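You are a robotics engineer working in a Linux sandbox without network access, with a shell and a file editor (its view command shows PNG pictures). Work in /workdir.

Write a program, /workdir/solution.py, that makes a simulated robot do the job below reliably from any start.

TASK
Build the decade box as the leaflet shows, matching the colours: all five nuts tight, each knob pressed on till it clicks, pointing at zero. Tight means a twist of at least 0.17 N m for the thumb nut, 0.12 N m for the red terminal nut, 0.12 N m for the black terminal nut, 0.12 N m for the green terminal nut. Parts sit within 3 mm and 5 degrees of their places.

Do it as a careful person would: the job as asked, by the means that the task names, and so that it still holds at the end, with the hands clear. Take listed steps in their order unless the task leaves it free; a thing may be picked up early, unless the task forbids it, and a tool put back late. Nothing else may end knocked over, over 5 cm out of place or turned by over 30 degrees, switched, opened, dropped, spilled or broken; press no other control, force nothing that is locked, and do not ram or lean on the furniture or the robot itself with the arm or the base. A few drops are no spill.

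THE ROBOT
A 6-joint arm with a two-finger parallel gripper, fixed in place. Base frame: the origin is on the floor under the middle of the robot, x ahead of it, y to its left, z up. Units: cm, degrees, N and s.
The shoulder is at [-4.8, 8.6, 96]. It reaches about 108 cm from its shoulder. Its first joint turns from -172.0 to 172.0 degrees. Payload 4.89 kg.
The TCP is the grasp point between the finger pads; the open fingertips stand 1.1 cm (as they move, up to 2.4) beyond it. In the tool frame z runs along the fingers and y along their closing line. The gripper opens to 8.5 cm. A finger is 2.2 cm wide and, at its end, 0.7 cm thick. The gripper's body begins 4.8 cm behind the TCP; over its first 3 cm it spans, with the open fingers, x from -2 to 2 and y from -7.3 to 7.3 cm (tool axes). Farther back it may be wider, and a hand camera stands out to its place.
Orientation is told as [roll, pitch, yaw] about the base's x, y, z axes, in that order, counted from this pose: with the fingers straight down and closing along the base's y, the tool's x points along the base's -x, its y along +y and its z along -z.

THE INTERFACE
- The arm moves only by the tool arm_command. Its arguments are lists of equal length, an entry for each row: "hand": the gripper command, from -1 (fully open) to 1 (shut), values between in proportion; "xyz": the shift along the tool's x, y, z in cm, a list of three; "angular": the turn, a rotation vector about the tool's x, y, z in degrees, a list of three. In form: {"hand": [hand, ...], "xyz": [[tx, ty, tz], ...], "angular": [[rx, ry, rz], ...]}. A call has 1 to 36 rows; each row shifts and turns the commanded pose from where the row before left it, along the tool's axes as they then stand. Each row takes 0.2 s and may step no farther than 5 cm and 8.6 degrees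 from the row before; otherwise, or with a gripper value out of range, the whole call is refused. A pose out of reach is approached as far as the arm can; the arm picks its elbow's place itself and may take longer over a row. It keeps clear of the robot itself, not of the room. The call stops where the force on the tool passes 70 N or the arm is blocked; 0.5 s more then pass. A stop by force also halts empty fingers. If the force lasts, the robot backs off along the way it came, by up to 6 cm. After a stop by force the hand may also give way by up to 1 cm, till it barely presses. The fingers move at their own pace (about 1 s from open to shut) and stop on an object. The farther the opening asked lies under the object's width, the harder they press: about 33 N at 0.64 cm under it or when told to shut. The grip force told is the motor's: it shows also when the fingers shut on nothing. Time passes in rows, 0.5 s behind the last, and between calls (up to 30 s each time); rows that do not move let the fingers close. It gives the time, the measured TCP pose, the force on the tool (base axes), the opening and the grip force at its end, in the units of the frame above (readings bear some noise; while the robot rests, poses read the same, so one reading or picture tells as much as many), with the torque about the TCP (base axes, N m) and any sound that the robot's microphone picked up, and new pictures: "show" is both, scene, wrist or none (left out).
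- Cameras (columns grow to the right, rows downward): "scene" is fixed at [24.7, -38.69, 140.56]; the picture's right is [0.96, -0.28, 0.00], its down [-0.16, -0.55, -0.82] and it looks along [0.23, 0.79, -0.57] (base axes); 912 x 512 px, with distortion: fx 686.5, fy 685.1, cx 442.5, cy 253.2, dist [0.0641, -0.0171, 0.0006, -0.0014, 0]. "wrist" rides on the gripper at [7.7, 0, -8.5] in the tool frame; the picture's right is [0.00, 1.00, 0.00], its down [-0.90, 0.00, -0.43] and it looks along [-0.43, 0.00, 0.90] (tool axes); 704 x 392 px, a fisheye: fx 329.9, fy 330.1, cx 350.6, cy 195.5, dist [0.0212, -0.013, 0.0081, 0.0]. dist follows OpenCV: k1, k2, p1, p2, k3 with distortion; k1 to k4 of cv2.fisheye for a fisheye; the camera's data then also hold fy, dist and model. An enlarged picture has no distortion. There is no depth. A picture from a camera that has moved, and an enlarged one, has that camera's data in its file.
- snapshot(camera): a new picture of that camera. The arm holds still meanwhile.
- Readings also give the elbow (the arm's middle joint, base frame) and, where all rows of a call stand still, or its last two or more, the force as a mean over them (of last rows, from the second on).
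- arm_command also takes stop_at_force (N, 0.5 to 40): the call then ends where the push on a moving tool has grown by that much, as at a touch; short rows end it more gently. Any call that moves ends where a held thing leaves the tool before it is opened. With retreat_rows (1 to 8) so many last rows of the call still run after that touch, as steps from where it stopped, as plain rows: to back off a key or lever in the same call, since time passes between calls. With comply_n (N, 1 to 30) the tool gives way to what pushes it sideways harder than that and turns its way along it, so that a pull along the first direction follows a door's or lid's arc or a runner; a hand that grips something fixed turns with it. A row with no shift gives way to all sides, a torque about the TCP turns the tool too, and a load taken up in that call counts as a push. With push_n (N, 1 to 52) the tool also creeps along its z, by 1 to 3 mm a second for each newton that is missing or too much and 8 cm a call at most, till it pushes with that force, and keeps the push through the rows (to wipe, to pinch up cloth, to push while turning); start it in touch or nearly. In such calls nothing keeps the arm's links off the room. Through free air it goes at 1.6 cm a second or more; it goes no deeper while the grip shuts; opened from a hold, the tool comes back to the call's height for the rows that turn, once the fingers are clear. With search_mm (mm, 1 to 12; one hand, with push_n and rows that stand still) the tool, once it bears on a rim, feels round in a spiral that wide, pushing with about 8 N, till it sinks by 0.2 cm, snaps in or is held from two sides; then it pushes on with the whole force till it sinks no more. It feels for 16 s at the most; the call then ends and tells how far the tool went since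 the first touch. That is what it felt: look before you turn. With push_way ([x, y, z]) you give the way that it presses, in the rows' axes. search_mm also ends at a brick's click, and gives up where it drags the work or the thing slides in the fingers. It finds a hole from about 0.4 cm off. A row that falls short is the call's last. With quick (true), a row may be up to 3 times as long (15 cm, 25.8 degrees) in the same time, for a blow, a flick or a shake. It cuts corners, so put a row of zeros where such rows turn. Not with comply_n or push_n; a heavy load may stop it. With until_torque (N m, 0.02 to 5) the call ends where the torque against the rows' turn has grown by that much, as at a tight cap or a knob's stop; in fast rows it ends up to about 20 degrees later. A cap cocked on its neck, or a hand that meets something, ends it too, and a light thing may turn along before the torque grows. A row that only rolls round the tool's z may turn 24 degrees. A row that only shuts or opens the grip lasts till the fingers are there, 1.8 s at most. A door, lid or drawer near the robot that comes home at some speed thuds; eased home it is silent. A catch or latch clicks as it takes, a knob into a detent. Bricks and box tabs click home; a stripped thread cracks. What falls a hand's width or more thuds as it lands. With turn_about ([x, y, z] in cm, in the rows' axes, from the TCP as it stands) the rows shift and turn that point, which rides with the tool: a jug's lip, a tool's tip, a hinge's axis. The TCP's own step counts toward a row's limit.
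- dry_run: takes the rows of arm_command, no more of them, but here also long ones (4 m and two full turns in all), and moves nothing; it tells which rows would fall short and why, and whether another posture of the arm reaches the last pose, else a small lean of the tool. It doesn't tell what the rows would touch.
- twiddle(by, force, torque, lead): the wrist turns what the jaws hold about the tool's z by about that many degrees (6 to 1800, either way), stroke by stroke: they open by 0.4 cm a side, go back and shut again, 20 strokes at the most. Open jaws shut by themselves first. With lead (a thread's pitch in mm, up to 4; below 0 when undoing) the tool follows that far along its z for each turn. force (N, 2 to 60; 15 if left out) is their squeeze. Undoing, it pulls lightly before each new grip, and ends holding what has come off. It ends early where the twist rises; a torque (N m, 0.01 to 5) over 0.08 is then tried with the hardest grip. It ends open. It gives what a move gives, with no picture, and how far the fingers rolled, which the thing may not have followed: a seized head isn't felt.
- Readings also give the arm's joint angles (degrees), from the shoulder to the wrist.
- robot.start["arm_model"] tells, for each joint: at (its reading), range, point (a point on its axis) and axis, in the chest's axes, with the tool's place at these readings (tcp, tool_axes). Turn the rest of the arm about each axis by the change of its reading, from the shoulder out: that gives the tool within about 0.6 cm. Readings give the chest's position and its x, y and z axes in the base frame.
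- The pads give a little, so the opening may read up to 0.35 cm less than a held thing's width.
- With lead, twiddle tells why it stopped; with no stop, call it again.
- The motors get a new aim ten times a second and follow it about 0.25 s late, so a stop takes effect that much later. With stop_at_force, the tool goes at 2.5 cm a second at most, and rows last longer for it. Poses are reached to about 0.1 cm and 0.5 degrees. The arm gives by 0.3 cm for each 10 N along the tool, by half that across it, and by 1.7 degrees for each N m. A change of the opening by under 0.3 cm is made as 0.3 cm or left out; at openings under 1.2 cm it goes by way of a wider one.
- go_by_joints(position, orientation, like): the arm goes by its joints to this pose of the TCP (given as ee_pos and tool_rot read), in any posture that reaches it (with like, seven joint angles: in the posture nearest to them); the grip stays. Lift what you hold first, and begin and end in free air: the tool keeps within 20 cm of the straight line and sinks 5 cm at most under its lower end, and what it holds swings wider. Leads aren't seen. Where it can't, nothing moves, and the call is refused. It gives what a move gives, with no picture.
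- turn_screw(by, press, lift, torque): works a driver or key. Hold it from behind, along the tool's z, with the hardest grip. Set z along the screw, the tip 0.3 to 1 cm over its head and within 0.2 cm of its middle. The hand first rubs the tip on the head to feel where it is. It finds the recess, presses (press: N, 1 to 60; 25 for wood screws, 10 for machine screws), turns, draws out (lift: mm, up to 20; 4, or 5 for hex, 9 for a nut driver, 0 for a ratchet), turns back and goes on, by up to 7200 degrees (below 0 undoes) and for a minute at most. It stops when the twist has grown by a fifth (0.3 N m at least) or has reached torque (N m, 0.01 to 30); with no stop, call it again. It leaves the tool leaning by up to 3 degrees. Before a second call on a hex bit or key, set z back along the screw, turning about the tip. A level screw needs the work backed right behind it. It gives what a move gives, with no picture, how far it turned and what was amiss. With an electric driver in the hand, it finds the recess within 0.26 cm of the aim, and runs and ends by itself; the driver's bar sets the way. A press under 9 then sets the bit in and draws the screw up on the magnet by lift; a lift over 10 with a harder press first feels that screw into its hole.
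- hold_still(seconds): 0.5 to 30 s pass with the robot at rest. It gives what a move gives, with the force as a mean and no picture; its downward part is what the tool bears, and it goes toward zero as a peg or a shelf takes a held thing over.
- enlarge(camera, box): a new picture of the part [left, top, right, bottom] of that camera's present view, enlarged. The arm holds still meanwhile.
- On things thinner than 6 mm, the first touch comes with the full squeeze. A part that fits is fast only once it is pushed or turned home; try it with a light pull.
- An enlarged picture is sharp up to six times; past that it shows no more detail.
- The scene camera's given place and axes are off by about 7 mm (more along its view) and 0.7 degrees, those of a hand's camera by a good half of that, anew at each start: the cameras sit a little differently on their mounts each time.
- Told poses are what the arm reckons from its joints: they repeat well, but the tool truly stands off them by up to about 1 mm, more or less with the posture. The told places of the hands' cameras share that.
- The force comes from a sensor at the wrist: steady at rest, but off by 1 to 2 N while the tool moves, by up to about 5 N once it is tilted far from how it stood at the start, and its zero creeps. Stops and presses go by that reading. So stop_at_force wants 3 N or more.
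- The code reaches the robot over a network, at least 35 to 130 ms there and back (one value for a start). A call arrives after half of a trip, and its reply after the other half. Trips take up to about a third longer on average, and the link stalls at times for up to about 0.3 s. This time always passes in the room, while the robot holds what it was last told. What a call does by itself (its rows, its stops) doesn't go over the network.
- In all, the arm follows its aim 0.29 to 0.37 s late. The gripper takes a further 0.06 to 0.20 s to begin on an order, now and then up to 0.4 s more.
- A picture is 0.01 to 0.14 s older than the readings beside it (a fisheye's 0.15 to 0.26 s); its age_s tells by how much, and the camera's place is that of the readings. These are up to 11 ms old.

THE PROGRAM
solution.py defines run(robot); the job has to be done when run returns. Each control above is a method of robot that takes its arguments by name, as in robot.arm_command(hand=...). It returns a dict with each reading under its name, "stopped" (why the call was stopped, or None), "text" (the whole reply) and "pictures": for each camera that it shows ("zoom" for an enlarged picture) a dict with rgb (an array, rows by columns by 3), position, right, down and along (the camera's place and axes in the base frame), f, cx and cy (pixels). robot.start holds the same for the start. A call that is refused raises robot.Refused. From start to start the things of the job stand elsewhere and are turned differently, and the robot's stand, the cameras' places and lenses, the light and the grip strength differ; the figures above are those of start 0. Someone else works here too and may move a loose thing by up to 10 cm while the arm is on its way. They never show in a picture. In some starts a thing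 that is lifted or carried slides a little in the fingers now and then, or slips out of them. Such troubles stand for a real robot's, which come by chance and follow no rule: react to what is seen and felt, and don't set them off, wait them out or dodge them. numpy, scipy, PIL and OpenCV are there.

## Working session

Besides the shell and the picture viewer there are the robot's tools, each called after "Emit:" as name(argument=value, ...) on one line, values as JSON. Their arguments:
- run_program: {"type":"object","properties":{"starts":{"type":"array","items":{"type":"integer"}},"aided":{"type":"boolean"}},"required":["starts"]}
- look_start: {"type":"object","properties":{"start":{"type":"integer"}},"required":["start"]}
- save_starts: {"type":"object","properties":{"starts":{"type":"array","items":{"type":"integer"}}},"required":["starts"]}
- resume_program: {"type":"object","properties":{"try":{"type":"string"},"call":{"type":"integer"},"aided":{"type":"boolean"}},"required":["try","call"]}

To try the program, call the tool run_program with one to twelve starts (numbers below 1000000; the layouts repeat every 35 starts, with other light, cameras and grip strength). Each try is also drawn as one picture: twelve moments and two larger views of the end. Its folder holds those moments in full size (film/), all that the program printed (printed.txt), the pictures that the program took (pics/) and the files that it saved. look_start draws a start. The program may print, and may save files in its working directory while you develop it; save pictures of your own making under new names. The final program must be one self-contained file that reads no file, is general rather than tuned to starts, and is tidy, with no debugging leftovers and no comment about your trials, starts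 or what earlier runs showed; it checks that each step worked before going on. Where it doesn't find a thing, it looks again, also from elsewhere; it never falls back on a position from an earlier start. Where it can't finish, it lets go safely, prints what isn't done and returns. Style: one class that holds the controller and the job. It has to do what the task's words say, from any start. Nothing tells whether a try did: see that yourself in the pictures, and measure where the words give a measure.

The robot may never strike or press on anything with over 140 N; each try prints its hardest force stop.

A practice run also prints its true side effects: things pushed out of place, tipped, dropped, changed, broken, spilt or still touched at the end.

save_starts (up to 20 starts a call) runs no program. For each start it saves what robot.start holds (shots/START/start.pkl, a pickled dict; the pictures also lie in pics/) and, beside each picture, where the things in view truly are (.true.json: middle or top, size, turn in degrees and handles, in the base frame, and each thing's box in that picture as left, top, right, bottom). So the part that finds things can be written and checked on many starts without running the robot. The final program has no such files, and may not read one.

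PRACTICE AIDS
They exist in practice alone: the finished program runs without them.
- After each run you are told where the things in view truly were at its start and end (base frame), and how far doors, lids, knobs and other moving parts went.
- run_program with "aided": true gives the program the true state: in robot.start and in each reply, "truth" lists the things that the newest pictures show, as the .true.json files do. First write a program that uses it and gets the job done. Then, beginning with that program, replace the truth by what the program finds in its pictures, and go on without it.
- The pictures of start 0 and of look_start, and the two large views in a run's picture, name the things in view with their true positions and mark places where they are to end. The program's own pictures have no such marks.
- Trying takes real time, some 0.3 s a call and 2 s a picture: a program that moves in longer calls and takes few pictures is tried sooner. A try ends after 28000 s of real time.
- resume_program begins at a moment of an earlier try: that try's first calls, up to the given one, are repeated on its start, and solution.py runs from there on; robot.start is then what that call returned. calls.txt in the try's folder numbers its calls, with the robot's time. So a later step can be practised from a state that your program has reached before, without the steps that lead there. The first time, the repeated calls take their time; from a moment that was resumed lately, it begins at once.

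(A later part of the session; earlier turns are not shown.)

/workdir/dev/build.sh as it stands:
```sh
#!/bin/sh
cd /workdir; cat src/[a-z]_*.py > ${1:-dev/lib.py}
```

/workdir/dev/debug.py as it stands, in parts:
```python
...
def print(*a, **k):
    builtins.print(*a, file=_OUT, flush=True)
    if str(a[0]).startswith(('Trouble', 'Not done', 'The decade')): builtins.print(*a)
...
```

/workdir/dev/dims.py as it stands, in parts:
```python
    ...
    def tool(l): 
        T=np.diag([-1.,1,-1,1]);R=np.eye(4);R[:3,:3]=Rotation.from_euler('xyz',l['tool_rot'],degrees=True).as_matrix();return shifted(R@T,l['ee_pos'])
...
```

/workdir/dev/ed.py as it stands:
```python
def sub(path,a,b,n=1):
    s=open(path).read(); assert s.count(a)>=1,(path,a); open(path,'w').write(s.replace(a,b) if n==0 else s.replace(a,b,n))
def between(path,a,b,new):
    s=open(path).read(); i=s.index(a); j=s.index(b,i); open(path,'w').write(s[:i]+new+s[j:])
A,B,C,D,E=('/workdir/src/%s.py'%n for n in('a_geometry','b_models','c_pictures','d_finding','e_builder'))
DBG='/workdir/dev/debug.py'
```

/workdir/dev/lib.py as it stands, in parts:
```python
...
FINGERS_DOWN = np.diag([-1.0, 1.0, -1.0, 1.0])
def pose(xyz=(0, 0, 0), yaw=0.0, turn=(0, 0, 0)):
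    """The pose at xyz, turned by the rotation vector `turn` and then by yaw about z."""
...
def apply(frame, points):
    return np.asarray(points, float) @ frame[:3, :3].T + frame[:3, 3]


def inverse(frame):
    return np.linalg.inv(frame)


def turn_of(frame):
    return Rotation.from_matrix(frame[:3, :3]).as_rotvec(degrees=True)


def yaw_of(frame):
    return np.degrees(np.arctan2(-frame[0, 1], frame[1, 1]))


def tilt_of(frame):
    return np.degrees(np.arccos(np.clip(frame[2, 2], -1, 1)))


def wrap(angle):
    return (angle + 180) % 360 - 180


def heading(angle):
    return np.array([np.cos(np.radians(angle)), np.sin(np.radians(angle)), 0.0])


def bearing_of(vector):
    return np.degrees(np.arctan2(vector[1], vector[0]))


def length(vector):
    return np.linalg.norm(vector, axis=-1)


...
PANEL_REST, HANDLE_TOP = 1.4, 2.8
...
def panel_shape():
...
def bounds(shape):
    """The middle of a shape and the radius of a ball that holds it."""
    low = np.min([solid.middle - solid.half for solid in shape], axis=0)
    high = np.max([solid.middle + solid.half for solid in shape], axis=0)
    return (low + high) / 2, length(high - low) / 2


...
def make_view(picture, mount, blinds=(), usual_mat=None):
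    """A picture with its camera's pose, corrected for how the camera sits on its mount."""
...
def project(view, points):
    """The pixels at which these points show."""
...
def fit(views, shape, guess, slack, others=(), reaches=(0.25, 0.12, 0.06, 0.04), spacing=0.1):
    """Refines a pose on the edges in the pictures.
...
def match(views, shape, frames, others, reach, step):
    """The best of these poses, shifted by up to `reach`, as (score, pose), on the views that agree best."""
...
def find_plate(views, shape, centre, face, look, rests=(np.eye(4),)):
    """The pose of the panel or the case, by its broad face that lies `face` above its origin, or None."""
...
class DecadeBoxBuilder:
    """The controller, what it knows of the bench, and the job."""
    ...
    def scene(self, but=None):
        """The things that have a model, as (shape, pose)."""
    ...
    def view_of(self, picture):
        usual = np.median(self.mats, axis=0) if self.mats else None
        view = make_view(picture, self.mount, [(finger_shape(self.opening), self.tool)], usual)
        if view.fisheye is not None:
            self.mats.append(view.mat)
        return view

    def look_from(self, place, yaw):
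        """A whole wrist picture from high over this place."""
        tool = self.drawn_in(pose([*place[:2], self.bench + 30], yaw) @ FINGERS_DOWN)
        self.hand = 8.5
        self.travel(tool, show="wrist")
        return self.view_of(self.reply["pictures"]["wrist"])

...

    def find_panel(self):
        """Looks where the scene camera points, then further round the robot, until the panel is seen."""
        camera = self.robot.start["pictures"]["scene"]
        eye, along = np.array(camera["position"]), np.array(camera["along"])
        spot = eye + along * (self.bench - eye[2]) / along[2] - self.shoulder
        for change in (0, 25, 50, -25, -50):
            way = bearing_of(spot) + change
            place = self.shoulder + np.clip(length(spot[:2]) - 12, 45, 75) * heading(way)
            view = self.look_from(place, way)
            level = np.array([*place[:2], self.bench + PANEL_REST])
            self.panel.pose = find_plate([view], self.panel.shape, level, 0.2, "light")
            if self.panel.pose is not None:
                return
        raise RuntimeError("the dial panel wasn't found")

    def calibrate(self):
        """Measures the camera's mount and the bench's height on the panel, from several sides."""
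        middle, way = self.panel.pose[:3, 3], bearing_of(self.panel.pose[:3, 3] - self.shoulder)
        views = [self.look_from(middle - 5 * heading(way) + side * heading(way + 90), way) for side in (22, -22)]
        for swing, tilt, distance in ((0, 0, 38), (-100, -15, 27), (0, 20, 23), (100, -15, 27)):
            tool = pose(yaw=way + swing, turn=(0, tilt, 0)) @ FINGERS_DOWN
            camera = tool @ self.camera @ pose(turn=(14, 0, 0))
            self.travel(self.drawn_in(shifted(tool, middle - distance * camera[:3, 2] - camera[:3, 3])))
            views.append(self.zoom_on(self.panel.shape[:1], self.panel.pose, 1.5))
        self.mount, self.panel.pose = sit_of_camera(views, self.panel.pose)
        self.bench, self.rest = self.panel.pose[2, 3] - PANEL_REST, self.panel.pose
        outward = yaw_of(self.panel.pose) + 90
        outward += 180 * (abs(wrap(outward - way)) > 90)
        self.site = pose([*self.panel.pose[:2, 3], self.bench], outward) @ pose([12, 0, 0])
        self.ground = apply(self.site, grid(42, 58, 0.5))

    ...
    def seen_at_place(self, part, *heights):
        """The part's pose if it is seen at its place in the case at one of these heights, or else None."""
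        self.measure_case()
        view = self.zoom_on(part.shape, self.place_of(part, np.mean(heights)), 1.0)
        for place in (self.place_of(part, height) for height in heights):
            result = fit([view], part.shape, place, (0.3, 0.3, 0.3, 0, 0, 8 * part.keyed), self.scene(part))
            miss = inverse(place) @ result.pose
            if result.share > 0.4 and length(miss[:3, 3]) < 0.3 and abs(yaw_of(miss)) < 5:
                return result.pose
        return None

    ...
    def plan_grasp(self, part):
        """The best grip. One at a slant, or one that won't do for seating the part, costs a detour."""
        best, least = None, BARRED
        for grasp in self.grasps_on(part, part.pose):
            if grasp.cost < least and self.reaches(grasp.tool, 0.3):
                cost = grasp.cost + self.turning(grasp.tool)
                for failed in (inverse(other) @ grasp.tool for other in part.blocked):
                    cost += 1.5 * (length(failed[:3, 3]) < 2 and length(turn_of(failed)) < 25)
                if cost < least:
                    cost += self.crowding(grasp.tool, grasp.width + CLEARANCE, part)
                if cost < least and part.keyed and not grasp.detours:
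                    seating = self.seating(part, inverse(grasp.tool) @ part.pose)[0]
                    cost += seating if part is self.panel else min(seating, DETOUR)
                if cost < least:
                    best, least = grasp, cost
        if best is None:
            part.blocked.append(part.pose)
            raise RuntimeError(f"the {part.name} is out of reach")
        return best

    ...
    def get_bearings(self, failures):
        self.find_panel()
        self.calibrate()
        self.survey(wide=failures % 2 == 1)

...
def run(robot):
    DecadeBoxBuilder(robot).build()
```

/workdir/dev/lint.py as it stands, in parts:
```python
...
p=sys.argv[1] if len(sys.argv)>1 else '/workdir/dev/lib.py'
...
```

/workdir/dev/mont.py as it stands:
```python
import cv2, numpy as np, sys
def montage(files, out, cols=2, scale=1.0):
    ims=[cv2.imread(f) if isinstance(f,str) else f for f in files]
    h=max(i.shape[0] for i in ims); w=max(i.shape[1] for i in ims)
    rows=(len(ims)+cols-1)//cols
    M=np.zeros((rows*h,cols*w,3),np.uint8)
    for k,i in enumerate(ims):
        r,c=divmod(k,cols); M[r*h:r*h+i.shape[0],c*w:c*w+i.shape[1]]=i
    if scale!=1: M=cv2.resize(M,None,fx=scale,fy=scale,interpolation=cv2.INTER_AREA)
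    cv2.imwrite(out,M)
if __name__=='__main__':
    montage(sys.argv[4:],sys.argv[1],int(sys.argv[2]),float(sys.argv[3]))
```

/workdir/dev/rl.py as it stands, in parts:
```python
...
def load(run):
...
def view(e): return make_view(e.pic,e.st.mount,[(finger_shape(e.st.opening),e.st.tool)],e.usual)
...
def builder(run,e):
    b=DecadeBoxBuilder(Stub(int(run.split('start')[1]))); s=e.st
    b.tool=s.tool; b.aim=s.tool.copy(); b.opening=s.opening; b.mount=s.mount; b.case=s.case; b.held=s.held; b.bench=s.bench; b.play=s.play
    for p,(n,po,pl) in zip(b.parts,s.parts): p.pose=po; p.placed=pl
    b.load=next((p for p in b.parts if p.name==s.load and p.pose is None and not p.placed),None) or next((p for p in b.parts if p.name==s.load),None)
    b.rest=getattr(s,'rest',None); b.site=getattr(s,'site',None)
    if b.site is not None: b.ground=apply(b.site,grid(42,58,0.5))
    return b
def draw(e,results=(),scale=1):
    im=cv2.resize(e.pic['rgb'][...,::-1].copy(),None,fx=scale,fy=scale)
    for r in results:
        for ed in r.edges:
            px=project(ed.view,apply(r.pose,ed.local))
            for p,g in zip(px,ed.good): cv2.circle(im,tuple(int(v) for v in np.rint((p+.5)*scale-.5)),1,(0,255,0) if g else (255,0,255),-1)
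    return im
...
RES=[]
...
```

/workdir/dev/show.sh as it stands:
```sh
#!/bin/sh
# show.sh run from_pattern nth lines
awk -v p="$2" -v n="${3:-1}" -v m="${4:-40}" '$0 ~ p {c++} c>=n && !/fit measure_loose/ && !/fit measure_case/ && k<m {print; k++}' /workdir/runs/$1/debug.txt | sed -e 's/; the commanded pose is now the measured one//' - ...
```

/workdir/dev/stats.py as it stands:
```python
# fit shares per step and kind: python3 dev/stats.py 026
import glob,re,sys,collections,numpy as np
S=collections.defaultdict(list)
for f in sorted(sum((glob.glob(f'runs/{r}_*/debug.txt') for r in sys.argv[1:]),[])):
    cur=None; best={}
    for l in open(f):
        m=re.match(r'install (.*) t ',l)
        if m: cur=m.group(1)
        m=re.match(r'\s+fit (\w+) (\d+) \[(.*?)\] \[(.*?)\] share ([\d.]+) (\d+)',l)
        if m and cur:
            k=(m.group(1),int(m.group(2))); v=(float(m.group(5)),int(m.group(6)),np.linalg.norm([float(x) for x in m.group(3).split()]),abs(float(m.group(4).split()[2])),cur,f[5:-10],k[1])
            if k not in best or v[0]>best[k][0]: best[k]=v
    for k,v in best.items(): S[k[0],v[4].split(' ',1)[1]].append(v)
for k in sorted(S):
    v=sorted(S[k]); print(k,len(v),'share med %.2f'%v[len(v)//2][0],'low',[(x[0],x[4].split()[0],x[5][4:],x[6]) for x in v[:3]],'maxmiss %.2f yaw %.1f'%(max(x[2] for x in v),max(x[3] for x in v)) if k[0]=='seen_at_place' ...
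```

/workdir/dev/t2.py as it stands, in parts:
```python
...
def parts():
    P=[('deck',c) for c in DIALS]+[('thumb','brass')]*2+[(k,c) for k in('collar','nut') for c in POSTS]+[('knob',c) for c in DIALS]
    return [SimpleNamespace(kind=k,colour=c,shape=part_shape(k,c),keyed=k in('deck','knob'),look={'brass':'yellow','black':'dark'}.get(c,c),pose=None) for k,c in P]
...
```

```bash
cd /workdir/dev && cat > _a.py <<'E'
from rl import *
import json
for k in list(range(32))+[60,95,130,165,35,70,105]:
    s=pickle.load(open(f'/workdir/shots/{k}/start.pkl','rb'))
    T={}
    for cam in('wrist','scene'):
        for t in json.load(open(f'/workdir/shots/{k}/pics/000_{cam}.true.json'))['things']: T.setdefault(t['name'],dict(t,cams=''))['cams']+=cam[0]
    sh=np.add(s["chest position"],s["arm_model"]["point"][0]); c=s['pictures']['scene']; eye,al=np.array(c['position']),np.array(c['along'])
    spot=eye+al*(74-eye[2])/al[2]-sh
    def pol(n):
        if n not in T: return '   none   '
        v=np.array(T[n]['centre'])-sh; return 'r%3.0f b%4.0f %-2s'%(length(v[:2]),wrap(bearing_of(v)-bearing_of(spot)),T[n]['cams'])
    ee=np.array(s['ee_pos'])-sh
    print(k,'spot r%3.0f b%4.0f'%(length(spot[:2]),bearing_of(spot)),'| panel',pol('dial panel'),'| case',pol('steel case'),'| leaflet',pol('decade box leaflet'),'| ee r%3.0f b%4.0f z%.0f'%(length(ee[:2]),wrap(bearing_of(ee)-bearing_of(spot)),s['ee_pos'][2]))
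E
python3 _a.py
```

```text
0 spot r 70 b  49 | panel r 60 b  -7 ws | case r 71 b -15 ws | leaflet    none    | ee r 47 b  19 z101
1 spot r 75 b  25 | panel r 60 b  12 ws | case r 77 b   3 ws | leaflet    none    | ee r 50 b -21 z104
2 spot r 76 b  38 | panel r 60 b  -1 ws | case r 74 b  -7 ws | leaflet    none    | ee r 48 b  -5 z107
3 spot r 65 b  27 | panel r 70 b  24 ws | case r 83 b  17 ws | leaflet    none    | ee r 50 b -27 z108
4 spot r 73 b  33 | panel r 69 b  13 ws | case r 83 b   8 ws | leaflet    none    | ee r 51 b  -2 z100
5 spot r 85 b  50 | panel r 68 b  -3 ws | case r 80 b -10 ws | leaflet    none    | ee r 45 b   2 z109
6 spot r 80 b  49 | panel r 67 b   1 ws | case r 74 b -12 ws | leaflet    none    | ee r 60 b  19 z103
7 spot r 63 b -24 | panel r 58 b  14 ws | case r 71 b   2 ws | leaflet    none    | ee r 44 b   5 z102
8 spot r 47 b  34 | panel r 56 b  16 ws | case r 66 b   7 ws | leaflet    none    | ee r 44 b  41 z100
9 spot r 71 b  24 | panel r 62 b  16 ws | case r 72 b   7 ws | leaflet    none    | ee r 44 b -42 z107
10 spot r 91 b  35 | panel r 70 b   2 ws | case r 84 b  -6 ws | leaflet    none    | ee r 42 b  23 z106
11 spot r 73 b  39 | panel r 66 b   9 ws | case r 73 b  -2 ws | leaflet    none    | ee r 52 b  42 z106
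12 spot r 80 b  41 | panel r 61 b  11 ws | case r 75 b  -2 ws | leaflet    none    | ee r 46 b  20 z104
13 spot r 75 b  48 | panel r 60 b   3 ws | case r 68 b  -8 ws | leaflet    none    | ee r 55 b  28 z99
14 spot r 55 b  25 | panel r 59 b  17 ws | case r 69 b   8 ws | leaflet    none    | ee r 53 b -22 z106
15 spot r 68 b  34 | panel r 66 b  11 ws | case r 76 b   2 ws | leaflet    none    | ee r 48 b -36 z99
16 spot r 91 b  41 | panel r 67 b -10 ws | case r 84 b -11 ws | leaflet    none    | ee r 54 b  15 z102
17 spot r 83 b  34 | panel r 67 b   9 ws | case r 75 b  -2 ws | leaflet    none    | ee r 45 b  30 z108
18 spot r 67 b  31 | panel r 63 b  17 ws | case r 77 b  11 ws | leaflet    none    | ee r 43 b  48 z109
19 spot r 86 b  28 | panel r 70 b   7 ws | case r 81 b   1 ws | leaflet    none    | ee r 49 b  29 z107
20 spot r 64 b  37 | panel r 63 b  17 ws | case r 72 b   7 ws | leaflet    none    | ee r 53 b -14 z106
21 spot r 76 b  37 | panel r 54 b   8 ws | case r 66 b  -7 ws | leaflet    none    | ee r 54 b  10 z106
22 spot r 64 b  44 | panel r 59 b  -1 ws | case r 71 b  -8 ws | leaflet    none    | ee r 54 b  36 z108
23 spot r 73 b  54 | panel r 65 b  -5 ws | case r 77 b -12 ws | leaflet    none    | ee r 46 b  36 z99
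24 spot r 69 b  43 | panel r 54 b  -6 ws | case r 73 b -13 ws | leaflet    none    | ee r 43 b  29 z104
25 spot r 74 b  35 | panel r 43 b  -1 ws | case r 59 b  -9 ws | leaflet    none    | ee r 54 b  23 z100
26 spot r 68 b  24 | panel r 60 b  13 ws | case r 73 b   7 ws | leaflet    none    | ee r 50 b  -4 z101
27 spot r 52 b  25 | panel r 54 b  18 ws | case r 69 b  11 ws | leaflet    none    | ee r 53 b   8 z101
28 spot r 61 b  33 | panel r 59 b   8 ws | case r 76 b  -1 ws | leaflet    none    | ee r 41 b -44 z104
29 spot r 52 b  20 | panel r 61 b  16 ws | case r 50 b -13 ws | leaflet    none    | ee r 56 b -22 z104
30 spot r 63 b  35 | panel r 66 b  16 ws | case r 74 b   5 ws | leaflet    none    | ee r 51 b   6 z107
31 spot r 63 b -35 | panel r 49 b  -9 ws | case r 66 b  -9 ws | leaflet    none    | ee r 50 b  32 z108
60 spot r 70 b  29 | panel r 43 b   4 ws | case r 59 b  -4 ws | leaflet    none    | ee r 57 b -25 z107
95 spot r 60 b  24 | panel r 43 b   9 ws | case r 59 b   1 ws | leaflet    none    | ee r 50 b -17 z99
130 spot r 65 b  13 | panel r 43 b  20 ws | case r 59 b  12 ws | leaflet    none    | ee r 56 b -34 z107
165 spot r 70 b  30 | panel r 43 b   3 ws | case r 59 b  -4 ws | leaflet    none    | ee r 60 b  26 z100
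35 spot r 61 b  46 | panel r 60 b  -4 ws | case r 71 b -12 ws | leaflet    none    | ee r 46 b  30 z108
70 spot r 68 b  47 | panel r 60 b  -4 ws | case r 71 b -13 ws | leaflet    none    | ee r 43 b  23 z101
105 spot r 55 b  28 | panel r 60 b  14 ws | case r 71 b   6 ws | leaflet    none    | ee r 51 b   9 z99
```

```bash
cd /workdir/dev && cat > _a.py <<'E'
from rl import *
import lib,glob,json,multiprocessing as mp
def truth(k):
    T=json.load(open(f'/workdir/shots/{k%35}/pics/000_scene.true.json'))['things']; return next(t for t in T if t['name']=='dial panel')
_ca=lib.colours_agree
def one(run):
    L=load(run); k=int(run.split('start')[1]); t=truth(k); out=[]
    for i,e in enumerate(L):
        if e.tag not in('find_panel','calibrate') or e.pic.get('model')!='fisheye': continue
        v=view(e); RES.clear()
        f=find_plate([v],panel_shape(),np.array([*e.st.tool[:2,3],75.4]),0.2,'light')
        rs=[(length(r.pose[:2,3]-t['centre'][:2]),_ca([v],r.pose,panel_shape()),r.share,r.pose[2,3]) for r in RES]
        good=[r for r in rs if r[0]<4]; bad=[r for r in rs if r[0]>=4]
        g=max(good,key=lambda r:r[1]+r[2]) if good else None; b=max(bad,key=lambda r:r[1]+r[2]) if bad else None
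        out.append('%s%s%s'%('-' if f is None else '+' if length(f[:2,3]-t['centre'][:2])<4 else 'FALSE', ' a%.1f s%.2f d%.1f z%.1f'%(g[1],g[2],g[0],g[3]) if g else '', ' [bad a%.1f s%.2f]'%b[1:3] if b else ''))
    return run+' '+' | '.join(out)
if __name__=='__main__':
    runs=[p.split('/')[-1] for p in sorted(glob.glob('/workdir/runs/02[47]_*'))]
    for s in mp.Pool(2).imap(one,runs): print(s,flush=True)
E
OMP_NUM_THREADS=1 timeout 550 python3 _a.py | cut -c1-700
```

```text
024_start106 + a0.7 s0.74 d0.7 z75.0 | + a0.3 s0.76 d0.8 z74.9 | + a0.3 s0.83 d0.7 z75.1
024_start113 + a0.7 s0.88 d0.3 z75.4 | + a0.7 s0.81 d0.5 z75.1 | + a0.7 s0.81 d0.3 z75.5
024_start117 + a0.7 s0.68 d0.3 z76.5 | + a0.7 s0.69 d0.6 z76.5 | + a0.7 s0.75 d0.4 z76.5
024_start121 + a1.0 s0.72 d0.1 z75.4 | + a1.0 s0.82 d0.1 z75.1 | + a1.0 s0.84 d0.2 z75.4
024_start123 + a0.7 s0.72 d0.9 z75.3 | + a0.7 s0.78 d0.5 z75.7 | + a0.7 s0.89 d1.0 z75.3
024_start39 + a0.7 s0.80 d0.4 z76.2 | + a0.7 s0.82 d0.3 z75.8 | + a0.7 s0.81 d0.2 z76.1
024_start41 + a1.0 s0.89 d0.8 z74.4 | + a1.0 s0.78 d1.0 z75.4 | + a1.0 s0.80 d1.1 z74.8
024_start43 + a0.3 s0.56 d0.3 z76.0 | + a0.3 s0.55 d0.3 z76.2 | + a0.3 s0.60 d0.4 z75.9
024_start72 + a0.7 s0.66 d0.2 z75.7 | + a0.7 s0.84 d0.2 z75.5 | + a0.3 s0.65 d0.7 z75.8
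024_start77 + a0.7 s0.67 d0.5 z76.3 | + a0.7 s0.81 d0.6 z76.6 | + a0.7 s0.70 d0.8 z76.4
024_start83 + a0.3 s0.72 d0.4 z75.7 | + a1.0 s0.80 d0.5 z75.7 | + a0.7 s0.85 d0.4 z75.6
024_start84 + a0.7 s0.72 d0.6 z75.7 | + a0.7 s0.80 d0.8 z75.6 | + a1.0 s0.82 d0.5 z75.6
027_start20 + a1.0 s0.75 d0.4 z76.5 | + a0.7 s0.79 d0.3 z76.3 | + a0.7 s0.79 d0.4 z76.3
027_start21 + a0.7 s0.64 d0.3 z75.4 | + a0.7 s0.78 d0.1 z75.6 | + a1.0 s0.82 d0.2 z75.5
027_start22 + a0.7 s0.65 d0.3 z75.6 | + a0.7 s0.71 d0.2 z75.6 | + a0.7 s0.79 d0.6 z75.7
027_start23 + a0.3 s0.63 d0.2 z76.2 | + a0.7 s0.84 d0.2 z76.2 | + a0.7 s0.86 d0.4 z75.9
027_start24 + a0.7 s0.82 d0.4 z75.9 | + a1.0 s0.86 d0.4 z75.8 | + a1.0 s0.89 d0.3 z75.2
027_start25 - [bad a0.0 s0.34] | - [bad a0.0 s0.26] | - | - [bad a0.0 s0.54] | - [bad a0.0 s0.43] | - [bad a0.0 s0.31] | - [bad a0.0 s0.27] | - | FALSE [bad a0.0 s0.60] | - [bad a0.0 s0.30] | - [bad a0.7 s0.19] | - [bad a0.0 s0.29] | - [bad a0.0 s0.25] | - | FALSE [bad a0.0 s0.65] | - [bad a0.0 s0.26] | - [bad a0.7 s0.18] | - [bad a0.0 s0.33] | - [bad a0.0 s0.26] | - | FALSE [bad a0.0 s0.61] | - [bad a0.0 s0.39]
027_start26 + a1.0 s0.68 d0.6 z74.9 | + a1.0 s0.77 d0.7 z74.8 | + a1.0 s0.86 d0.6 z74.9
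027_start27 + a1.0 s0.75 d0.2 z74.3 | + a1.0 s0.80 d0.1 z74.5 | + a0.7 s0.90 d0.2 z74.2
027_start28 + a1.0 s0.72 d0.4 z75.7 | + a0.7 s0.73 d0.3 z75.6 | + a0.7 s0.86 d0.5 z75.7
027_start29 + a1.0 s0.90 d0.1 z75.2 | + a1.0 s0.85 d0.2 z75.2 | + a1.0 s0.86 d0.1 z75.2
027_start30 + a0.7 s0.86 d0.5 z75.6 | + a0.7 s0.82 d0.6 z75.9 | + a0.7 s0.89 d0.5 z75.6
027_start31 + a1.0 s0.71 d0.1 z76.1 | + a1.0 s0.84 d0.2 z76.0 | + a1.0 s0.82 d0.2 z75.9
```

```bash
cd /workdir/dev && cat > _a.py <<'E'
from rl import *
import lib,glob,json,os,multiprocessing as mp
def one(k):
    s=pickle.load(open(f'/workdir/shots/{k}/start.pkl','rb')); t=next(t for t in json.load(open(f'/workdir/shots/{k}/pics/000_scene.true.json'))['things'] if t['name']=='dial panel')
    out=''
    for cam in('wrist','scene'):
        v=make_view(s['pictures'][cam],np.eye(4)); f=find_plate([v],panel_shape(),np.array([*s['ee_pos'][:2],75.4]),0.2,'light')
        out+='-' if f is None else ('+' if abs(wrap(yaw_of(f)-t['yaw']))<10 else 'f') if length(f[:2,3]-t['centre'][:2])<4 else 'X'
    return '%d%s'%(k,out)
if __name__=='__main__':
    print(*mp.Pool(2).imap(one,sorted(int(k) for k in os.listdir('/workdir/shots'))))
E
OMP_NUM_THREADS=1 timeout 550 python3 _a.py
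```

```text
0++ 1++ 2++ 3++ 4++ 5++ 6++ 7++ 8++ 9++ 10++ 11++ 12++ 13++ 14++ 15++ 16-+ 17++ 18++ 19++ 20++ 21++ 22++ 23-+ 24++ 25++ 26++ 27++ 28++ 29++ 30++ 31++ 35++ 36++ 37++ 38++ 39++ 40++ 41++ 42++ 43++ 44++ 45++ 46-+ 47++ 48++ 49++ 50++ 51-+ 52++ 53++ 54++ 60-+ 64-+ 66-+ 70++ 71++ 72-+ 73++ 74++ 75-+ 76++ 77++ 78++ 79++ 80++ 81++ 82++ 83-+ 84-+ 85++ 86++ 87++ 88++ 89X+ 95-+ 99-+ 101++ 105++ 106++ 107++ 108++ 109++ 110++ 111++ 112++ 113++ 114++ 115++ 116++ 117++ 118++ 119++ 120++ 121++ 122++ 123-+ 124++ 130++ 165++
```

```bash
cd /workdir && python3 - <<'E'
import re
for s in (22,23,26,28,29,31):
    L=open(f'runs/027_start{s}/debug.txt').read().split('\n'); last={}; cur=None; pend=None
    for l in L:
        if l.startswith('Trouble'): pend=l; print(s,l)
        m=re.match(r'install (.*) t ',l)
        if m: cur=m.group(1)
        if l.startswith('   case'):
            d=dict(eval(l[l.index('[(') :]))
            if pend: print('      ',cur,'before',last.get(cur),'after',d.get(cur),'missing',[k for k,v in d.items() if v is None]); pend=None
            elif any(v is None for v in d.values()): print(s,'first survey missing',[k for k,v in d.items() if v is None])
            last=d
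E
dev/show.sh 027_start31 "install blue deck" 1 16 170;  dev/show.sh 027_start31 "install blue knob" 2 30 170; python3 dev/stats.py 027 | cut -c1-200 | grep -v measure_case
```

```text
22 Trouble: the green deck slipped out of the fingers.
       green deck before [70.0, 60.0] after [76.8, 54.0] missing []
22 Trouble: the fingers didn't close on the red collar.
       red collar before [62.7, 18.8] after [71.7, 22.5] missing []
23 Trouble: the green deck slipped out of the fingers.
       green deck before [73.5, 47.6] after [72.7, 46.3] missing []
23 Trouble: the green terminal nut slipped out of the fingers.
       green terminal nut before [49.4, 33.7] after [49.3, 33.8] missing []
26 Trouble: the fingers didn't close on the red collar.
       red collar before [61.2, 6.5] after [54.3, 9.0] missing []
28 Trouble: the red deck isn't where it was.
       red deck before [42.2, 65.3] after [44.9, 63.9] missing []
29 Trouble: the red deck isn't where it was.
       red deck before [43.9, 58.4] after [41.8, 52.6] missing []
29 Trouble: the blue deck slipped out of the fingers.
       blue deck before [55.3, 51.7] after [62.1, 14.6] missing []
29 Trouble: the blue deck slipped out of the fingers.
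       blue deck before [62.1, 14.6] after [61.5, 14.6] missing []
29 Trouble: the red terminal nut slipped out of the fingers.
       red terminal nut before [43.5, 31.1] after [43.4, 31.1] missing []
29 Trouble: the green knob slipped out of the fingers.
       green knob before [41.7, 48.0] after [45.2, 43.4] missing []
31 Trouble: the blue knob isn't where it was.
       blue knob before [71.7, -27.8] after [71.7, -27.9] missing []
install blue deck t 158.2 #74
  pick blue deck t 158.2 #74
    grasp [ 75.64  -35.382  78.881] yaw 82 lean 0 detours 0.0 w 2.18 crowd 0.00 stretch 67.3 roll -119 0.7s
    grasp [ 75.76  -35.447  78.881] yaw 81 lean 0 detours 0.0 w 2.18 crowd 0.00 stretch 67.5 roll -118 0.4s
    held [0.026 0.    4.848] w 2.18 g 33.4
  lower_onto blue deck t 174.3 #81
      fit measure_load 34 [0.081 0.094 0.012] [ 0.8  -0.55  0.  ] share 0.83 253
      fit measure_load 34 [0.082 0.094 0.013] [ 0.8  -0.58 -0.12] share 0.83 253
      think [ 48.285 -52.538  84.812] yaw -151.3 tilt 1.1
    settled [ 0.032 -0.    -0.029] [ 0.02  0.24 -0.17] t 189.4
    #90 t 191.2 [48.74, -50.81, 79.94] [0.2, 1.3, -96.9] F [1.1, 0.6, -1.2] Tz 0.01 w 2.18 g 34.2   stopped in row 6: touch
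    settled [-0.018  0.026  0.089] [ 0.02  0.24 -0.17] t 192.9
    #92 t 195.6 [48.77, -50.7, 79.63] [0.2, 1.1, -96.9] F [0.9, -0.3, 0.8] Tz 0.02 w 2.18 g 34.1   stopped in row 10: touch
    foot [-0.083 -0.088  0.731]
      fit seen_at_place 36 [-0.089 -0.074  0.068] [0.   0.   0.67] share 0.78 185
install white panel t 199.2 #96
install blue knob t 967.6 #417
  pick blue knob t 967.6 #417
  inspect blue knob t 967.6 #417
      think [ 71.766 -27.882  74.958] tilt 0 heading 0
    grasp [ 71.488 -28.467  77.188] yaw 65 lean 30 detours 1.0 w 2.50 crowd 0.00 stretch 61.1 roll -111 0.8s
    held [0.989 0.    3.065] w 2.48 g 33.7
  put_down  t 997.2 #427
    place [ 65.371 -28.693  74.063] tilt 0 lean 30 1.0s
    #430 t 1008.1 [64.66, -28.95, 77.21] [0.0, -30.3, 24.6] F [1.6, 0.3, -1.0] Tz -0.04 w 2.48 g 34.3   stopped in row 12: touch
  pick blue knob t 1012.1 #432
    grasp [ 65.371 -28.693  76.959] yaw 20 lean 0 detours 0.0 w 2.50 crowd 0.00 stretch 54.8 roll -58 0.6s
    grasp [ 65.402 -28.734  76.959] yaw -9 lean 0 detours 0.0 w 2.50 crowd 0.00 stretch 54.9 roll -28 0.5s
    held [0.023 0.    2.877] w 2.48 g 33.7
  lower_onto blue knob t 1026.5 #439
      fit measure_load 128 [0.033 0.003 0.   ] [ 0.    0.   -0.24] share 0.91 163
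      fit measure_load 128 [ 0.031  0.005 -0.007] [ 0.01 -0.23 -0.45] share 0.90 163
      fit measure_load 128 [0.    0.001 0.   ] [ 0.   -0.    0.09] share 0.89 112
      fit measure_load 128 [0.001 0.001 0.   ] [  0.     0.   -14.76] share 0.88 112
      fit measure_load 128 [ 0.001 -0.001  0.   ] [0.   0.   0.12] share 0.77 109
      fit measure_load 128 [ 0.    -0.002  0.   ] [-0.   -0.   -5.82] share 0.78 111
      fit measure_load 128 [ 0.    -0.001  0.   ] [ 0.    0.   -4.36] share 0.76 119
      fit measure_load 128 [ 0.001 -0.001  0.   ] [ 0.   -0.   -0.87] share 0.72 121
      fit measure_load 128 [ 0.001 -0.001  0.   ] [ 0.   -0.   -3.39] share 0.73 119
      fit measure_load 128 [-0.001 -0.001  0.   ] [-0.    0.    3.23] share 0.73 117
      fit measure_load 128 [ 0.001 -0.001  0.   ] [-0.  -0.  -0.5] share 0.78 108
      fit measure_load 128 [-0.    -0.001  0.   ] [ 0.   -0.   -0.22] share 0.77 112
      fit measure_load 128 [-0.    -0.001  0.   ] [-0.    0.    1.09] share 0.80 113
      fit measure_load 128 [-0.001 -0.001  0.   ] [-0.   0.  -2.1] share 0.78 113
      fit measure_load 128 [-0.001 -0.001  0.   ] [-0.   -0.   -1.27] share 0.81 113
      fit measure_load 128 [-0.001 -0.001  0.   ] [-0.   -0.    7.43] share 0.78 117
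('measure_load', 'collar') 33 share med 0.97 low [(0.8, 'green', 'start31', 73), (0.81, 'red', 'start22', 77), (0.85, 'red', 'start26', 68)] 
('measure_load', 'deck') 44 share med 0.83 low [(0.71, 'green', 'start21', 28), (0.75, 'red', 'start21', 16), (0.77, 'green', 'start28', 37)] 
('measure_load', 'knob') 44 share med 0.90 low [(0.86, 'yellow', 'start26', 115), (0.87, 'green', 'start20', 117), (0.87, 'green', 'start24', 112)] 
('measure_load', 'panel') 11 share med 0.93 low [(0.75, 'white', 'start30', 39), (0.8, 'white', 'start21', 41), (0.84, 'white', 'start26', 39)] 
('measure_load', 'terminal nut') 33 share med 0.79 low [(0.63, 'green', 'start31', 94), (0.65, 'red', 'start26', 89), (0.69, 'red', 'start22', 98)] 
('measure_load', 'thumb nut') 22 share med 0.93 low [(0.73, 'brass', 'start30', 45), (0.83, 'brass', 'start31', 52), (0.86, 'brass', 'start21', 54)] 
('measure_loose', 'collar') 33 share med 0.94 low [(0.89, 'black', 'start28', 72), (0.9, 'red', 'start30', 56), (0.9, 'green', 'start31', 70)] 
('measure_loose', 'deck') 95 share med 0.94 low [(0.02, 'red', 'start29', 13), (0.07, 'red', 'start28', 14), (0.51, 'yellow', 'start23', 22)] 
('measure_loose', 'knob') 97 share med 0.95 low [(0.0, 'blue', 'start31', 115), (0.85, 'red', 'start30', 98), (0.86, 'yellow', 'start30', 106)] 
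('measure_loose', 'panel') 11 share med 0.95 low [(0.7, 'white', 'start21', 40), (0.74, 'white', 'start30', 38), (0.75, 'white', 'start20', 40)] 
('measure_loose', 'terminal nut') 33 share med 0.90 low [(0.86, 'green', 'start29', 128), (0.87, 'black', 'start28', 93), (0.88, 'black', 'start21', 86)] 
('measure_loose', 'thumb nut') 22 share med 0.98 low [(0.95, 'brass', 'start30', 49), (0.95, 'brass', 'start26', 49), (0.95, 'brass', 'start22', 51)] 
('seen_at_place', 'collar') 33 share med 0.91 low [(0.77, 'green', 'start29', 104), (0.81, 'green', 'start28', 85), (0.81, 'red', 'start28', 71)] maxmiss 0.09 yaw 0.0
('seen_at_place', 'deck') 44 share med 0.84 low [(0.78, 'blue', 'start31', 36), (0.79, 'green', 'start29', 40), (0.79, 'blue', 'start28', 45)] maxmiss 0.15 yaw 1.7
('seen_at_place', 'knob') 44 share med 0.89 low [(0.83, 'red', 'start28', 111), (0.83, 'blue', 'start26', 129), (0.84, 'red', 'start29', 139)] maxmiss 0.14 yaw 1.5
('seen_at_place', 'terminal nut') 33 share med 0.91 low [(0.86, 'red', 'start29', 120), (0.86, 'red', 'start26', 92), (0.87, 'green', 'start26', 105)] maxmiss 0.20 yaw 0.0
('seen_at_place', 'thumb nut') 22 share med 0.97 low [(0.92, 'brass', 'start31', 48), (0.94, 'brass', 'start20', 50), (0.94, 'brass', 'start23', 68)] maxmiss 0.24 yaw 0.0
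```

```bash
cd /workdir && awk '/install blue knob/{c++} c==1' runs/027_start31/debug.txt | grep -v "fit measure_loose 114" | head -8 | cut -c1-170; awk '/install yellow deck/{c++} c==1' runs/027_start23/debug.txt | awk '/fit measure_loose/{k=$3; last[k]=$0; next} {for(k in last) print last[k]; delete last; print}' | head -24 | cut -c1-170; cd dev; cat > _a.py <<'E'
from rl import *
ims=[]
for run,ids,pi in(('027_start31',(114,115),16),('027_start23',(21,22),1)):
    L=load(run)
    for i in ids:
        e=L[i]; b=builder(run,e); p=b.parts[pi]; v=view(e)
        if p.pose is None: ims.append(cv2.resize(draw(e),(520,520))); continue
        r=fit([v],p.shape,p.pose,(1,1,0,0,0,8),b.scene(p),(0.4,0.2,0.1,0.05,0.04)); print(run,i,e.tag,r.share,p.pose[:3,3],e.st.tool[:3,3],tilt_of(e.st.tool@FINGERS_DOWN),e.st.opening)
        im=draw(e,[r]); px=project(v,apply(p.pose,bounds(p.shape)[0])); cv2.circle(im,tuple(int(x) for x in px),8,(0,0,255),2); ims.append(cv2.resize(im,(520,520)))
cv2.imwrite('/workdir/view/a.png',np.vstack([np.hstack(ims[:2]),np.hstack(ims[2:])]))
E
python3 _a.py
```

```text
install blue knob t 942.8 #407
  pick blue knob t 942.8 #407
    grasp [ 71.073 -27.933  77.188] yaw 9 lean 30 detours 1.0 w 2.50 crowd 0.00 stretch 50.1 roll -47 1.0s
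      fit measure_loose 115 [0. 0. 0.] [0. 0. 0.] share 0.00 0
      fit measure_loose 115 [-0. -0.  0.] [0. 0. 0.] share 0.00 0
      fit measure_loose 115 [0. 0. 0.] [0. 0. 0.] share 0.00 0
      fit measure_loose 115 [0. 0. 0.] [0. 0. 0.] share 0.00 0
      fit measure_loose 115 [-0.  0.  0.] [ 0.  0. -0.] share 0.00 0
install yellow deck t 119.8 #49
  pick yellow deck t 119.8 #49
    grasp [77.357 74.487 78.922] yaw 48 lean 40 detours 1.0 w 2.18 crowd 0.00 stretch 79.0 roll -8 0.4s
      fit measure_loose 21 [0.001 0.002 0.   ] [0.   0.   1.66] share 0.58 209
    grasp [77.528 74.538 78.922] yaw 53 lean 40 detours 1.0 w 2.18 crowd 0.00 stretch 79.2 roll -13 0.3s
      fit measure_loose 22 [-0.039  0.035  0.   ] [0.   0.   3.96] share 0.51 212
    held [2.471 0.    4.37 ] w 2.21 g 40.8
  put_down  t 133.8 #56
    place [57.857 68.339 74.052] tilt 4 lean 36 0.3s
    #59 arm_command t 144.8 [57.55, 67.88, 79.08] [-0.1, -36.0, 51.2] F [0.2, 0.9, 1.1] Tz 0.02 w 2.21 g 40.7   stopped in row 13: the force on the tool changed by as muc
  pick yellow deck t 147.9 #61
  inspect yellow deck t 147.9 #61
      think [57.649 68.565 76.618] tilt 0 heading 0
    grasp [58.    68.534 78.781] yaw 140 lean 0 detours 0.0 w 2.18 crowd 0.00 stretch 75.3 roll -96 0.7s
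    held [-0.049 -0.     4.867] w 2.21 g 40.8
  lower_onto yellow deck t 179.0 #71
      fit measure_case 26 [-0.011  0.017 -0.069] [ 0.    0.   -0.07] share 0.81 747
      fit measure_case 26 [-0.011  0.017 -0.072] [ 0.    0.   -0.06] share 0.81 747
      fit measure_load 27 [ 0.078  0.067 -0.017] [-0.82  0.38 -0.  ] share 0.87 242
      fit measure_load 27 [ 0.067  0.059 -0.028] [-0.85  0.47  1.01] share 0.86 242
      think [63.516 54.37  84.777] yaw -89.4 tilt 1.0
    settled [-0.016  0.001  0.045] [0.03 0.03 0.05] t 187.0
    #77 arm_command t 189.5 [65.35, 53.45, 79.54] [0.1, 1.1, 145.6] F [-0.2, -0.2, 0.5] Tz 0.01 w 2.21 g 40.8   stopped in row 10: the force on the tool changed by as muc
    foot [-0.026  0.031  0.695]
027_start31 114 seen_at_place 0.0 [ 71.713 -27.83   74.063] [ 52.99 -48.52  84.58] 0.22360670692926835 3.15
027_start31 115 measure_loose 0.0 [ 71.713 -27.83   74.063] [ 76.18 -27.08  94.84] 29.899999999999977 3.44
027_start23 21 measure_loose 0.6143497757847534 [77.929 75.112 73.963] [78.87 76.32 84.62] 39.900104369378056 2.97
027_start23 22 measure_loose 0.5094339622641509 [78.036 75.216 73.963] [76.75 73.49 84.64] 40.10041452682192 2.97
```

View /workdir/view/a.png

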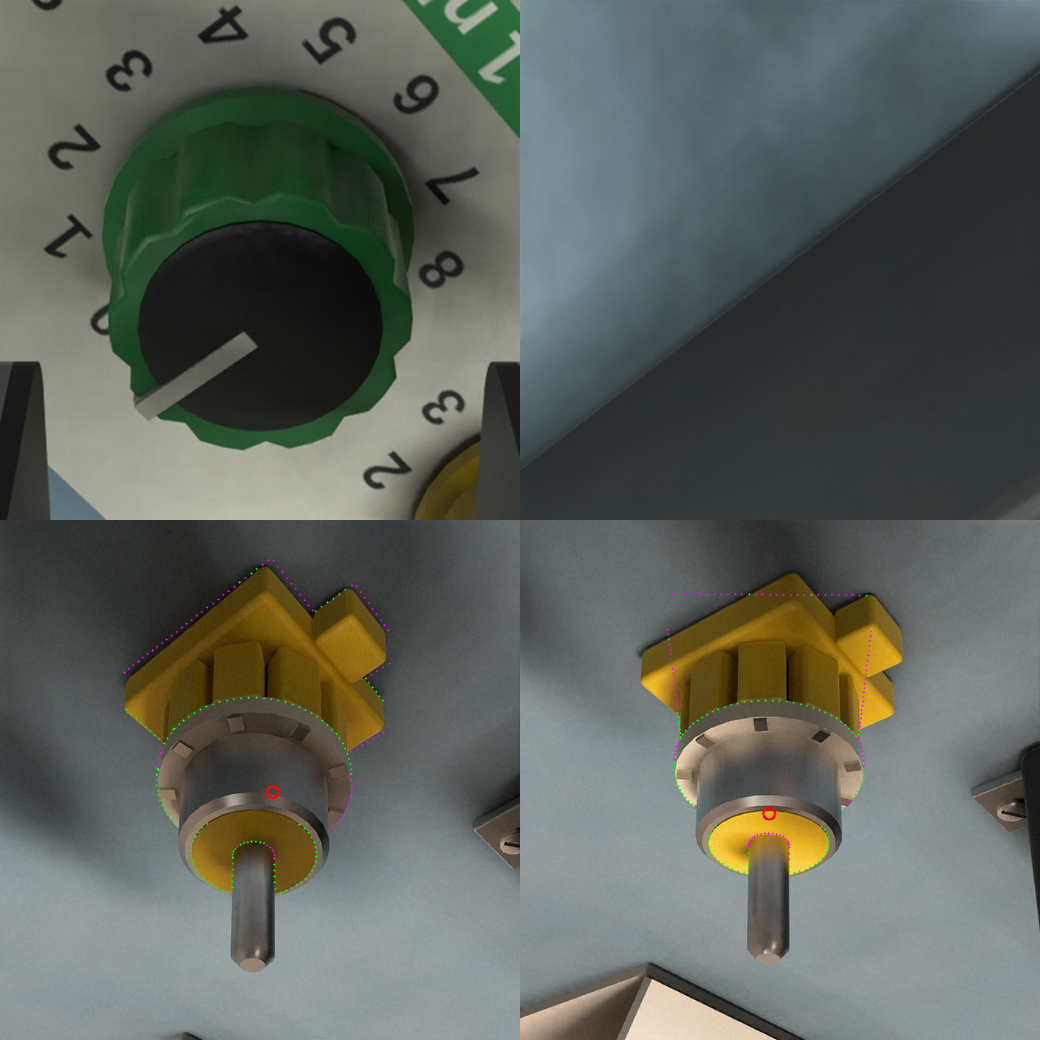

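```bash
cd /workdir/dev && cat > _e.py <<'E'
from ed import *
between(E,"    def find_panel(self):","        for swing, tilt, distance in",'''    def first_looks(self):
        """The scene camera's picture, then wrist pictures from far and near, round where that camera points."""
        scene = self.robot.start["pictures"]["scene"]
        yield make_view(scene, np.eye(4))
        eye, along = np.array(scene["position"]), np.array(scene["along"])
        spot = eye + along * (self.bench - eye[2]) / along[2]
        for way in bearing_of(spot - self.shoulder) + np.array([0, 25, -25, 50, -50]):
            for radius in (56, 38):
                yield self.look_from(self.shoulder + radius * heading(way), way)

    def panel_in(self, view):
        level = np.array([*self.tool[:2, 3], self.bench + PANEL_REST])
        return find_plate([view], self.panel.shape, level, 0.2, "light")

    def find_panel(self):
        """Looks till the panel is seen, and is seen there again from one side or the other. Gives those views."""
        for guess in map(self.panel_in, self.first_looks()):
            if guess is None:
                continue
            middle, way = guess[:3, 3], bearing_of(guess[:3, 3] - self.shoulder)
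            views = [self.look_from(middle - 5 * heading(way) + side * heading(way + 90), way) for side in (22, -22)]
            for seen in map(self.panel_in, views):
                if seen is not None and length(seen[:2, 3] - middle[:2]) < 4 and abs(yaw_of(inverse(guess) @ seen)) < 10:
                    self.panel.pose = pose([*seen[:2, 3], self.bench + PANEL_REST], yaw_of(seen))
                    return views
        raise RuntimeError("the dial panel wasn't found")

    def calibrate(self, views):
        """Measures the camera's mount and the bench's height on the panel, from these views and closer ones."""
        middle, way = self.panel.pose[:3, 3], bearing_of(self.panel.pose[:3, 3] - self.shoulder)
''')
sub(E,'''        self.find_panel()
        self.calibrate()
''','''        self.calibrate(self.find_panel())
''')
sub(E,'''            for seen in map(self.panel_in, views):
                if seen is not None and length(seen[:2, 3] - middle[:2]) < 4 and abs(yaw_of(inverse(guess) @ seen)) < 10:
''','''            for seen in map(self.panel_in, views):
                if seen is not None and close(guess, seen, 4.5, 10):
''')
sub(E,'''            miss = inverse(place) @ result.pose
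            if result.share > 0.4 and length(miss[:3, 3]) < 0.3 and abs(yaw_of(miss)) < 5:
''','''            if result.share > 0.4 and close(place, result.pose, 0.3, 5):
''')
sub(E,'''                for failed in (inverse(other) @ grasp.tool for other in part.blocked):
                    cost += 1.5 * (length(failed[:3, 3]) < 2 and length(turn_of(failed)) < 25)
''','''                cost += 1.5 * sum(close(failed, grasp.tool, 2, 25) for failed in part.blocked)
''')
sub(A,'''def wrap(angle):''','''def close(frame, other, distance, angle):
    miss = inverse(frame) @ other
    return length(miss[:3, 3]) < distance and length(turn_of(miss)) < angle


def wrap(angle):''')
E
python3 _e.py; grep -n "\bclose\b" ../src/*.py | cut -c1-170; cat > _a.py <<'E'
from rl import *
import lib,glob,json,os,multiprocessing as mp
def one(k):
    s=pickle.load(open(f'/workdir/shots/{k}/start.pkl','rb')); t=next(t for t in json.load(open(f'/workdir/shots/{k}/pics/000_scene.true.json'))['things'] if t['name']=='dial panel')
    b=DecadeBoxBuilder(SimpleNamespace(start=s)); f=b.panel_in(next(b.first_looks()))
    return (length(f[:2,3]-t['centre'][:2]),f[2,3]-75.4,wrap(yaw_of(f)-t['yaw']),length(f[:3,3]-[*t['centre'][:2],75.4]),k)
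if __name__=='__main__':
    R=np.array(mp.Pool(2).map(one,sorted(int(k) for k in os.listdir('/workdir/shots'))))
    for c in range(4): print(np.percentile(R[:,c],[0,5,50,95,100]))
E
cd .. && dev/build.sh && cd dev && OMP_NUM_THREADS=1 python3 _a.py
```

```text
../src/a_geometry.py:56:def close(frame, other, distance, angle):
../src/d_finding.py:107:    """The best fit among all the ways that the part may lie near this place, from close views."""
../src/d_finding.py:144:    close, around = (ndimage.uniform_filter(bare, round(size / step)) for size in (1.5, 7))
../src/d_finding.py:146:    in_the_open = around * ((close < 0.75) & (around > 0.3) & apart & ~on_top)
../src/e_builder.py:264:                if seen is not None and close(guess, seen, 4.5, 10):
../src/e_builder.py:359:        """Measures a loose part from close by, with the hand over it."""
../src/e_builder.py:374:        """Finds how a part that may have fallen lies, from close by and from three sides."""
../src/e_builder.py:419:            if result.share > 0.4 and close(place, result.pose, 0.3, 5):
../src/e_builder.py:454:                cost += 1.5 * sum(close(failed, grasp.tool, 2, 25) for failed in part.blocked)
../src/e_builder.py:468:        """Looks at the part from close by, chooses a grip and takes it."""
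../src/e_builder.py:501:            raise RuntimeError(f"the fingers didn't close on the {part.name}")
[0.113 0.247 0.848 1.873 2.929]
[-2.215 -0.909  0.554  2.063  2.843]
[-1.121 -0.756  0.091  0.844  1.059]
[0.147 0.557 1.307 2.512 3.69 ]
```

```bash
cd /workdir/dev && cat > _e.py <<'E'
from ed import *
sub(E,"close(guess, seen, 4.5, 10)","close(guess, seen, 6, 10)")
sub(E,"self.panel.pose = pose([*seen[:2, 3], self.bench + PANEL_REST], yaw_of(seen))","self.panel.pose = seen")
sub(D,"    close, around = (","    there, around = (")
sub(D,"((close < 0.75) &","((there < 0.75) &")
E
python3 _e.py; cd .. && dev/build.sh && python3 dev/lint.py; cd dev; cat > _a.py <<'E'
from rl import *
import glob,multiprocessing as mp
def one(run):
    L=load(run); k=int(run.split('start')[1])
    if k==25: return run
    s=pickle.load(open(f'/workdir/shots/{k}/start.pkl','rb')); b=DecadeBoxBuilder(SimpleNamespace(start=s))
    cal=[e for e in L if e.tag=='calibrate']; it=iter(cal)
    def look(*a):
        e=next(it); b.tool,b.opening=e.st.tool,e.st.opening; return b.view_of(e.pic)
    b.look_from=look; b.zoom_on=look; b.travel=lambda *a,**k:None
    b.calibrate(b.find_panel()); ref=next(e for e in L if e.tag=='survey').st
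    d=inverse(ref.mount)@b.mount
    return '%s mount diff %.3f cm %.3f deg bench %.3f (was %.3f)'%(run,length(d[:3,3]),length(turn_of(d)),b.bench,ref.bench)
if __name__=='__main__':
    runs=[p.split('/')[-1] for p in sorted(glob.glob('/workdir/runs/02[47]_*'))]
    for s in mp.Pool(2).imap(one,runs): print(s,flush=True)
E
OMP_NUM_THREADS=1 timeout 550 python3 _a.py
```

```text
unused fn run
1618 lines
024_start106 mount diff 0.001 cm 0.004 deg bench 74.015 (was 74.014)
024_start113 mount diff 0.000 cm 0.001 deg bench 73.917 (was 73.917)
024_start117 mount diff 0.001 cm 0.001 deg bench 73.989 (was 73.989)
024_start121 mount diff 0.001 cm 0.001 deg bench 74.060 (was 74.060)
024_start123 mount diff 0.000 cm 0.001 deg bench 73.961 (was 73.961)
024_start39 mount diff 0.000 cm 0.001 deg bench 74.062 (was 74.062)
024_start41 mount diff 0.653 cm 0.023 deg bench 74.019 (was 73.992)
024_start43 mount diff 0.000 cm 0.001 deg bench 74.042 (was 74.041)
024_start72 mount diff 0.001 cm 0.002 deg bench 74.057 (was 74.058)
024_start77 mount diff 0.000 cm 0.001 deg bench 74.031 (was 74.031)
024_start83 mount diff 0.001 cm 0.003 deg bench 74.114 (was 74.116)
024_start84 mount diff 0.000 cm 0.001 deg bench 74.119 (was 74.119)
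027_start20 mount diff 0.000 cm 0.001 deg bench 74.021 (was 74.021)
027_start21 mount diff 0.003 cm 0.004 deg bench 74.080 (was 74.078)
027_start22 mount diff 0.001 cm 0.001 deg bench 74.057 (was 74.057)
027_start23 mount diff 0.000 cm 0.000 deg bench 73.963 (was 73.963)
027_start24 mount diff 0.000 cm 0.001 deg bench 74.044 (was 74.044)
027_start25
027_start26 mount diff 0.000 cm 0.001 deg bench 74.113 (was 74.113)
027_start27 mount diff 0.000 cm 0.001 deg bench 74.005 (was 74.005)
027_start28 mount diff 0.000 cm 0.006 deg bench 74.039 (was 74.039)
027_start29 mount diff 0.000 cm 0.001 deg bench 73.990 (was 73.990)
027_start30 mount diff 0.001 cm 0.002 deg bench 74.116 (was 74.115)
027_start31 mount diff 0.000 cm 0.001 deg bench 74.063 (was 74.063)
```

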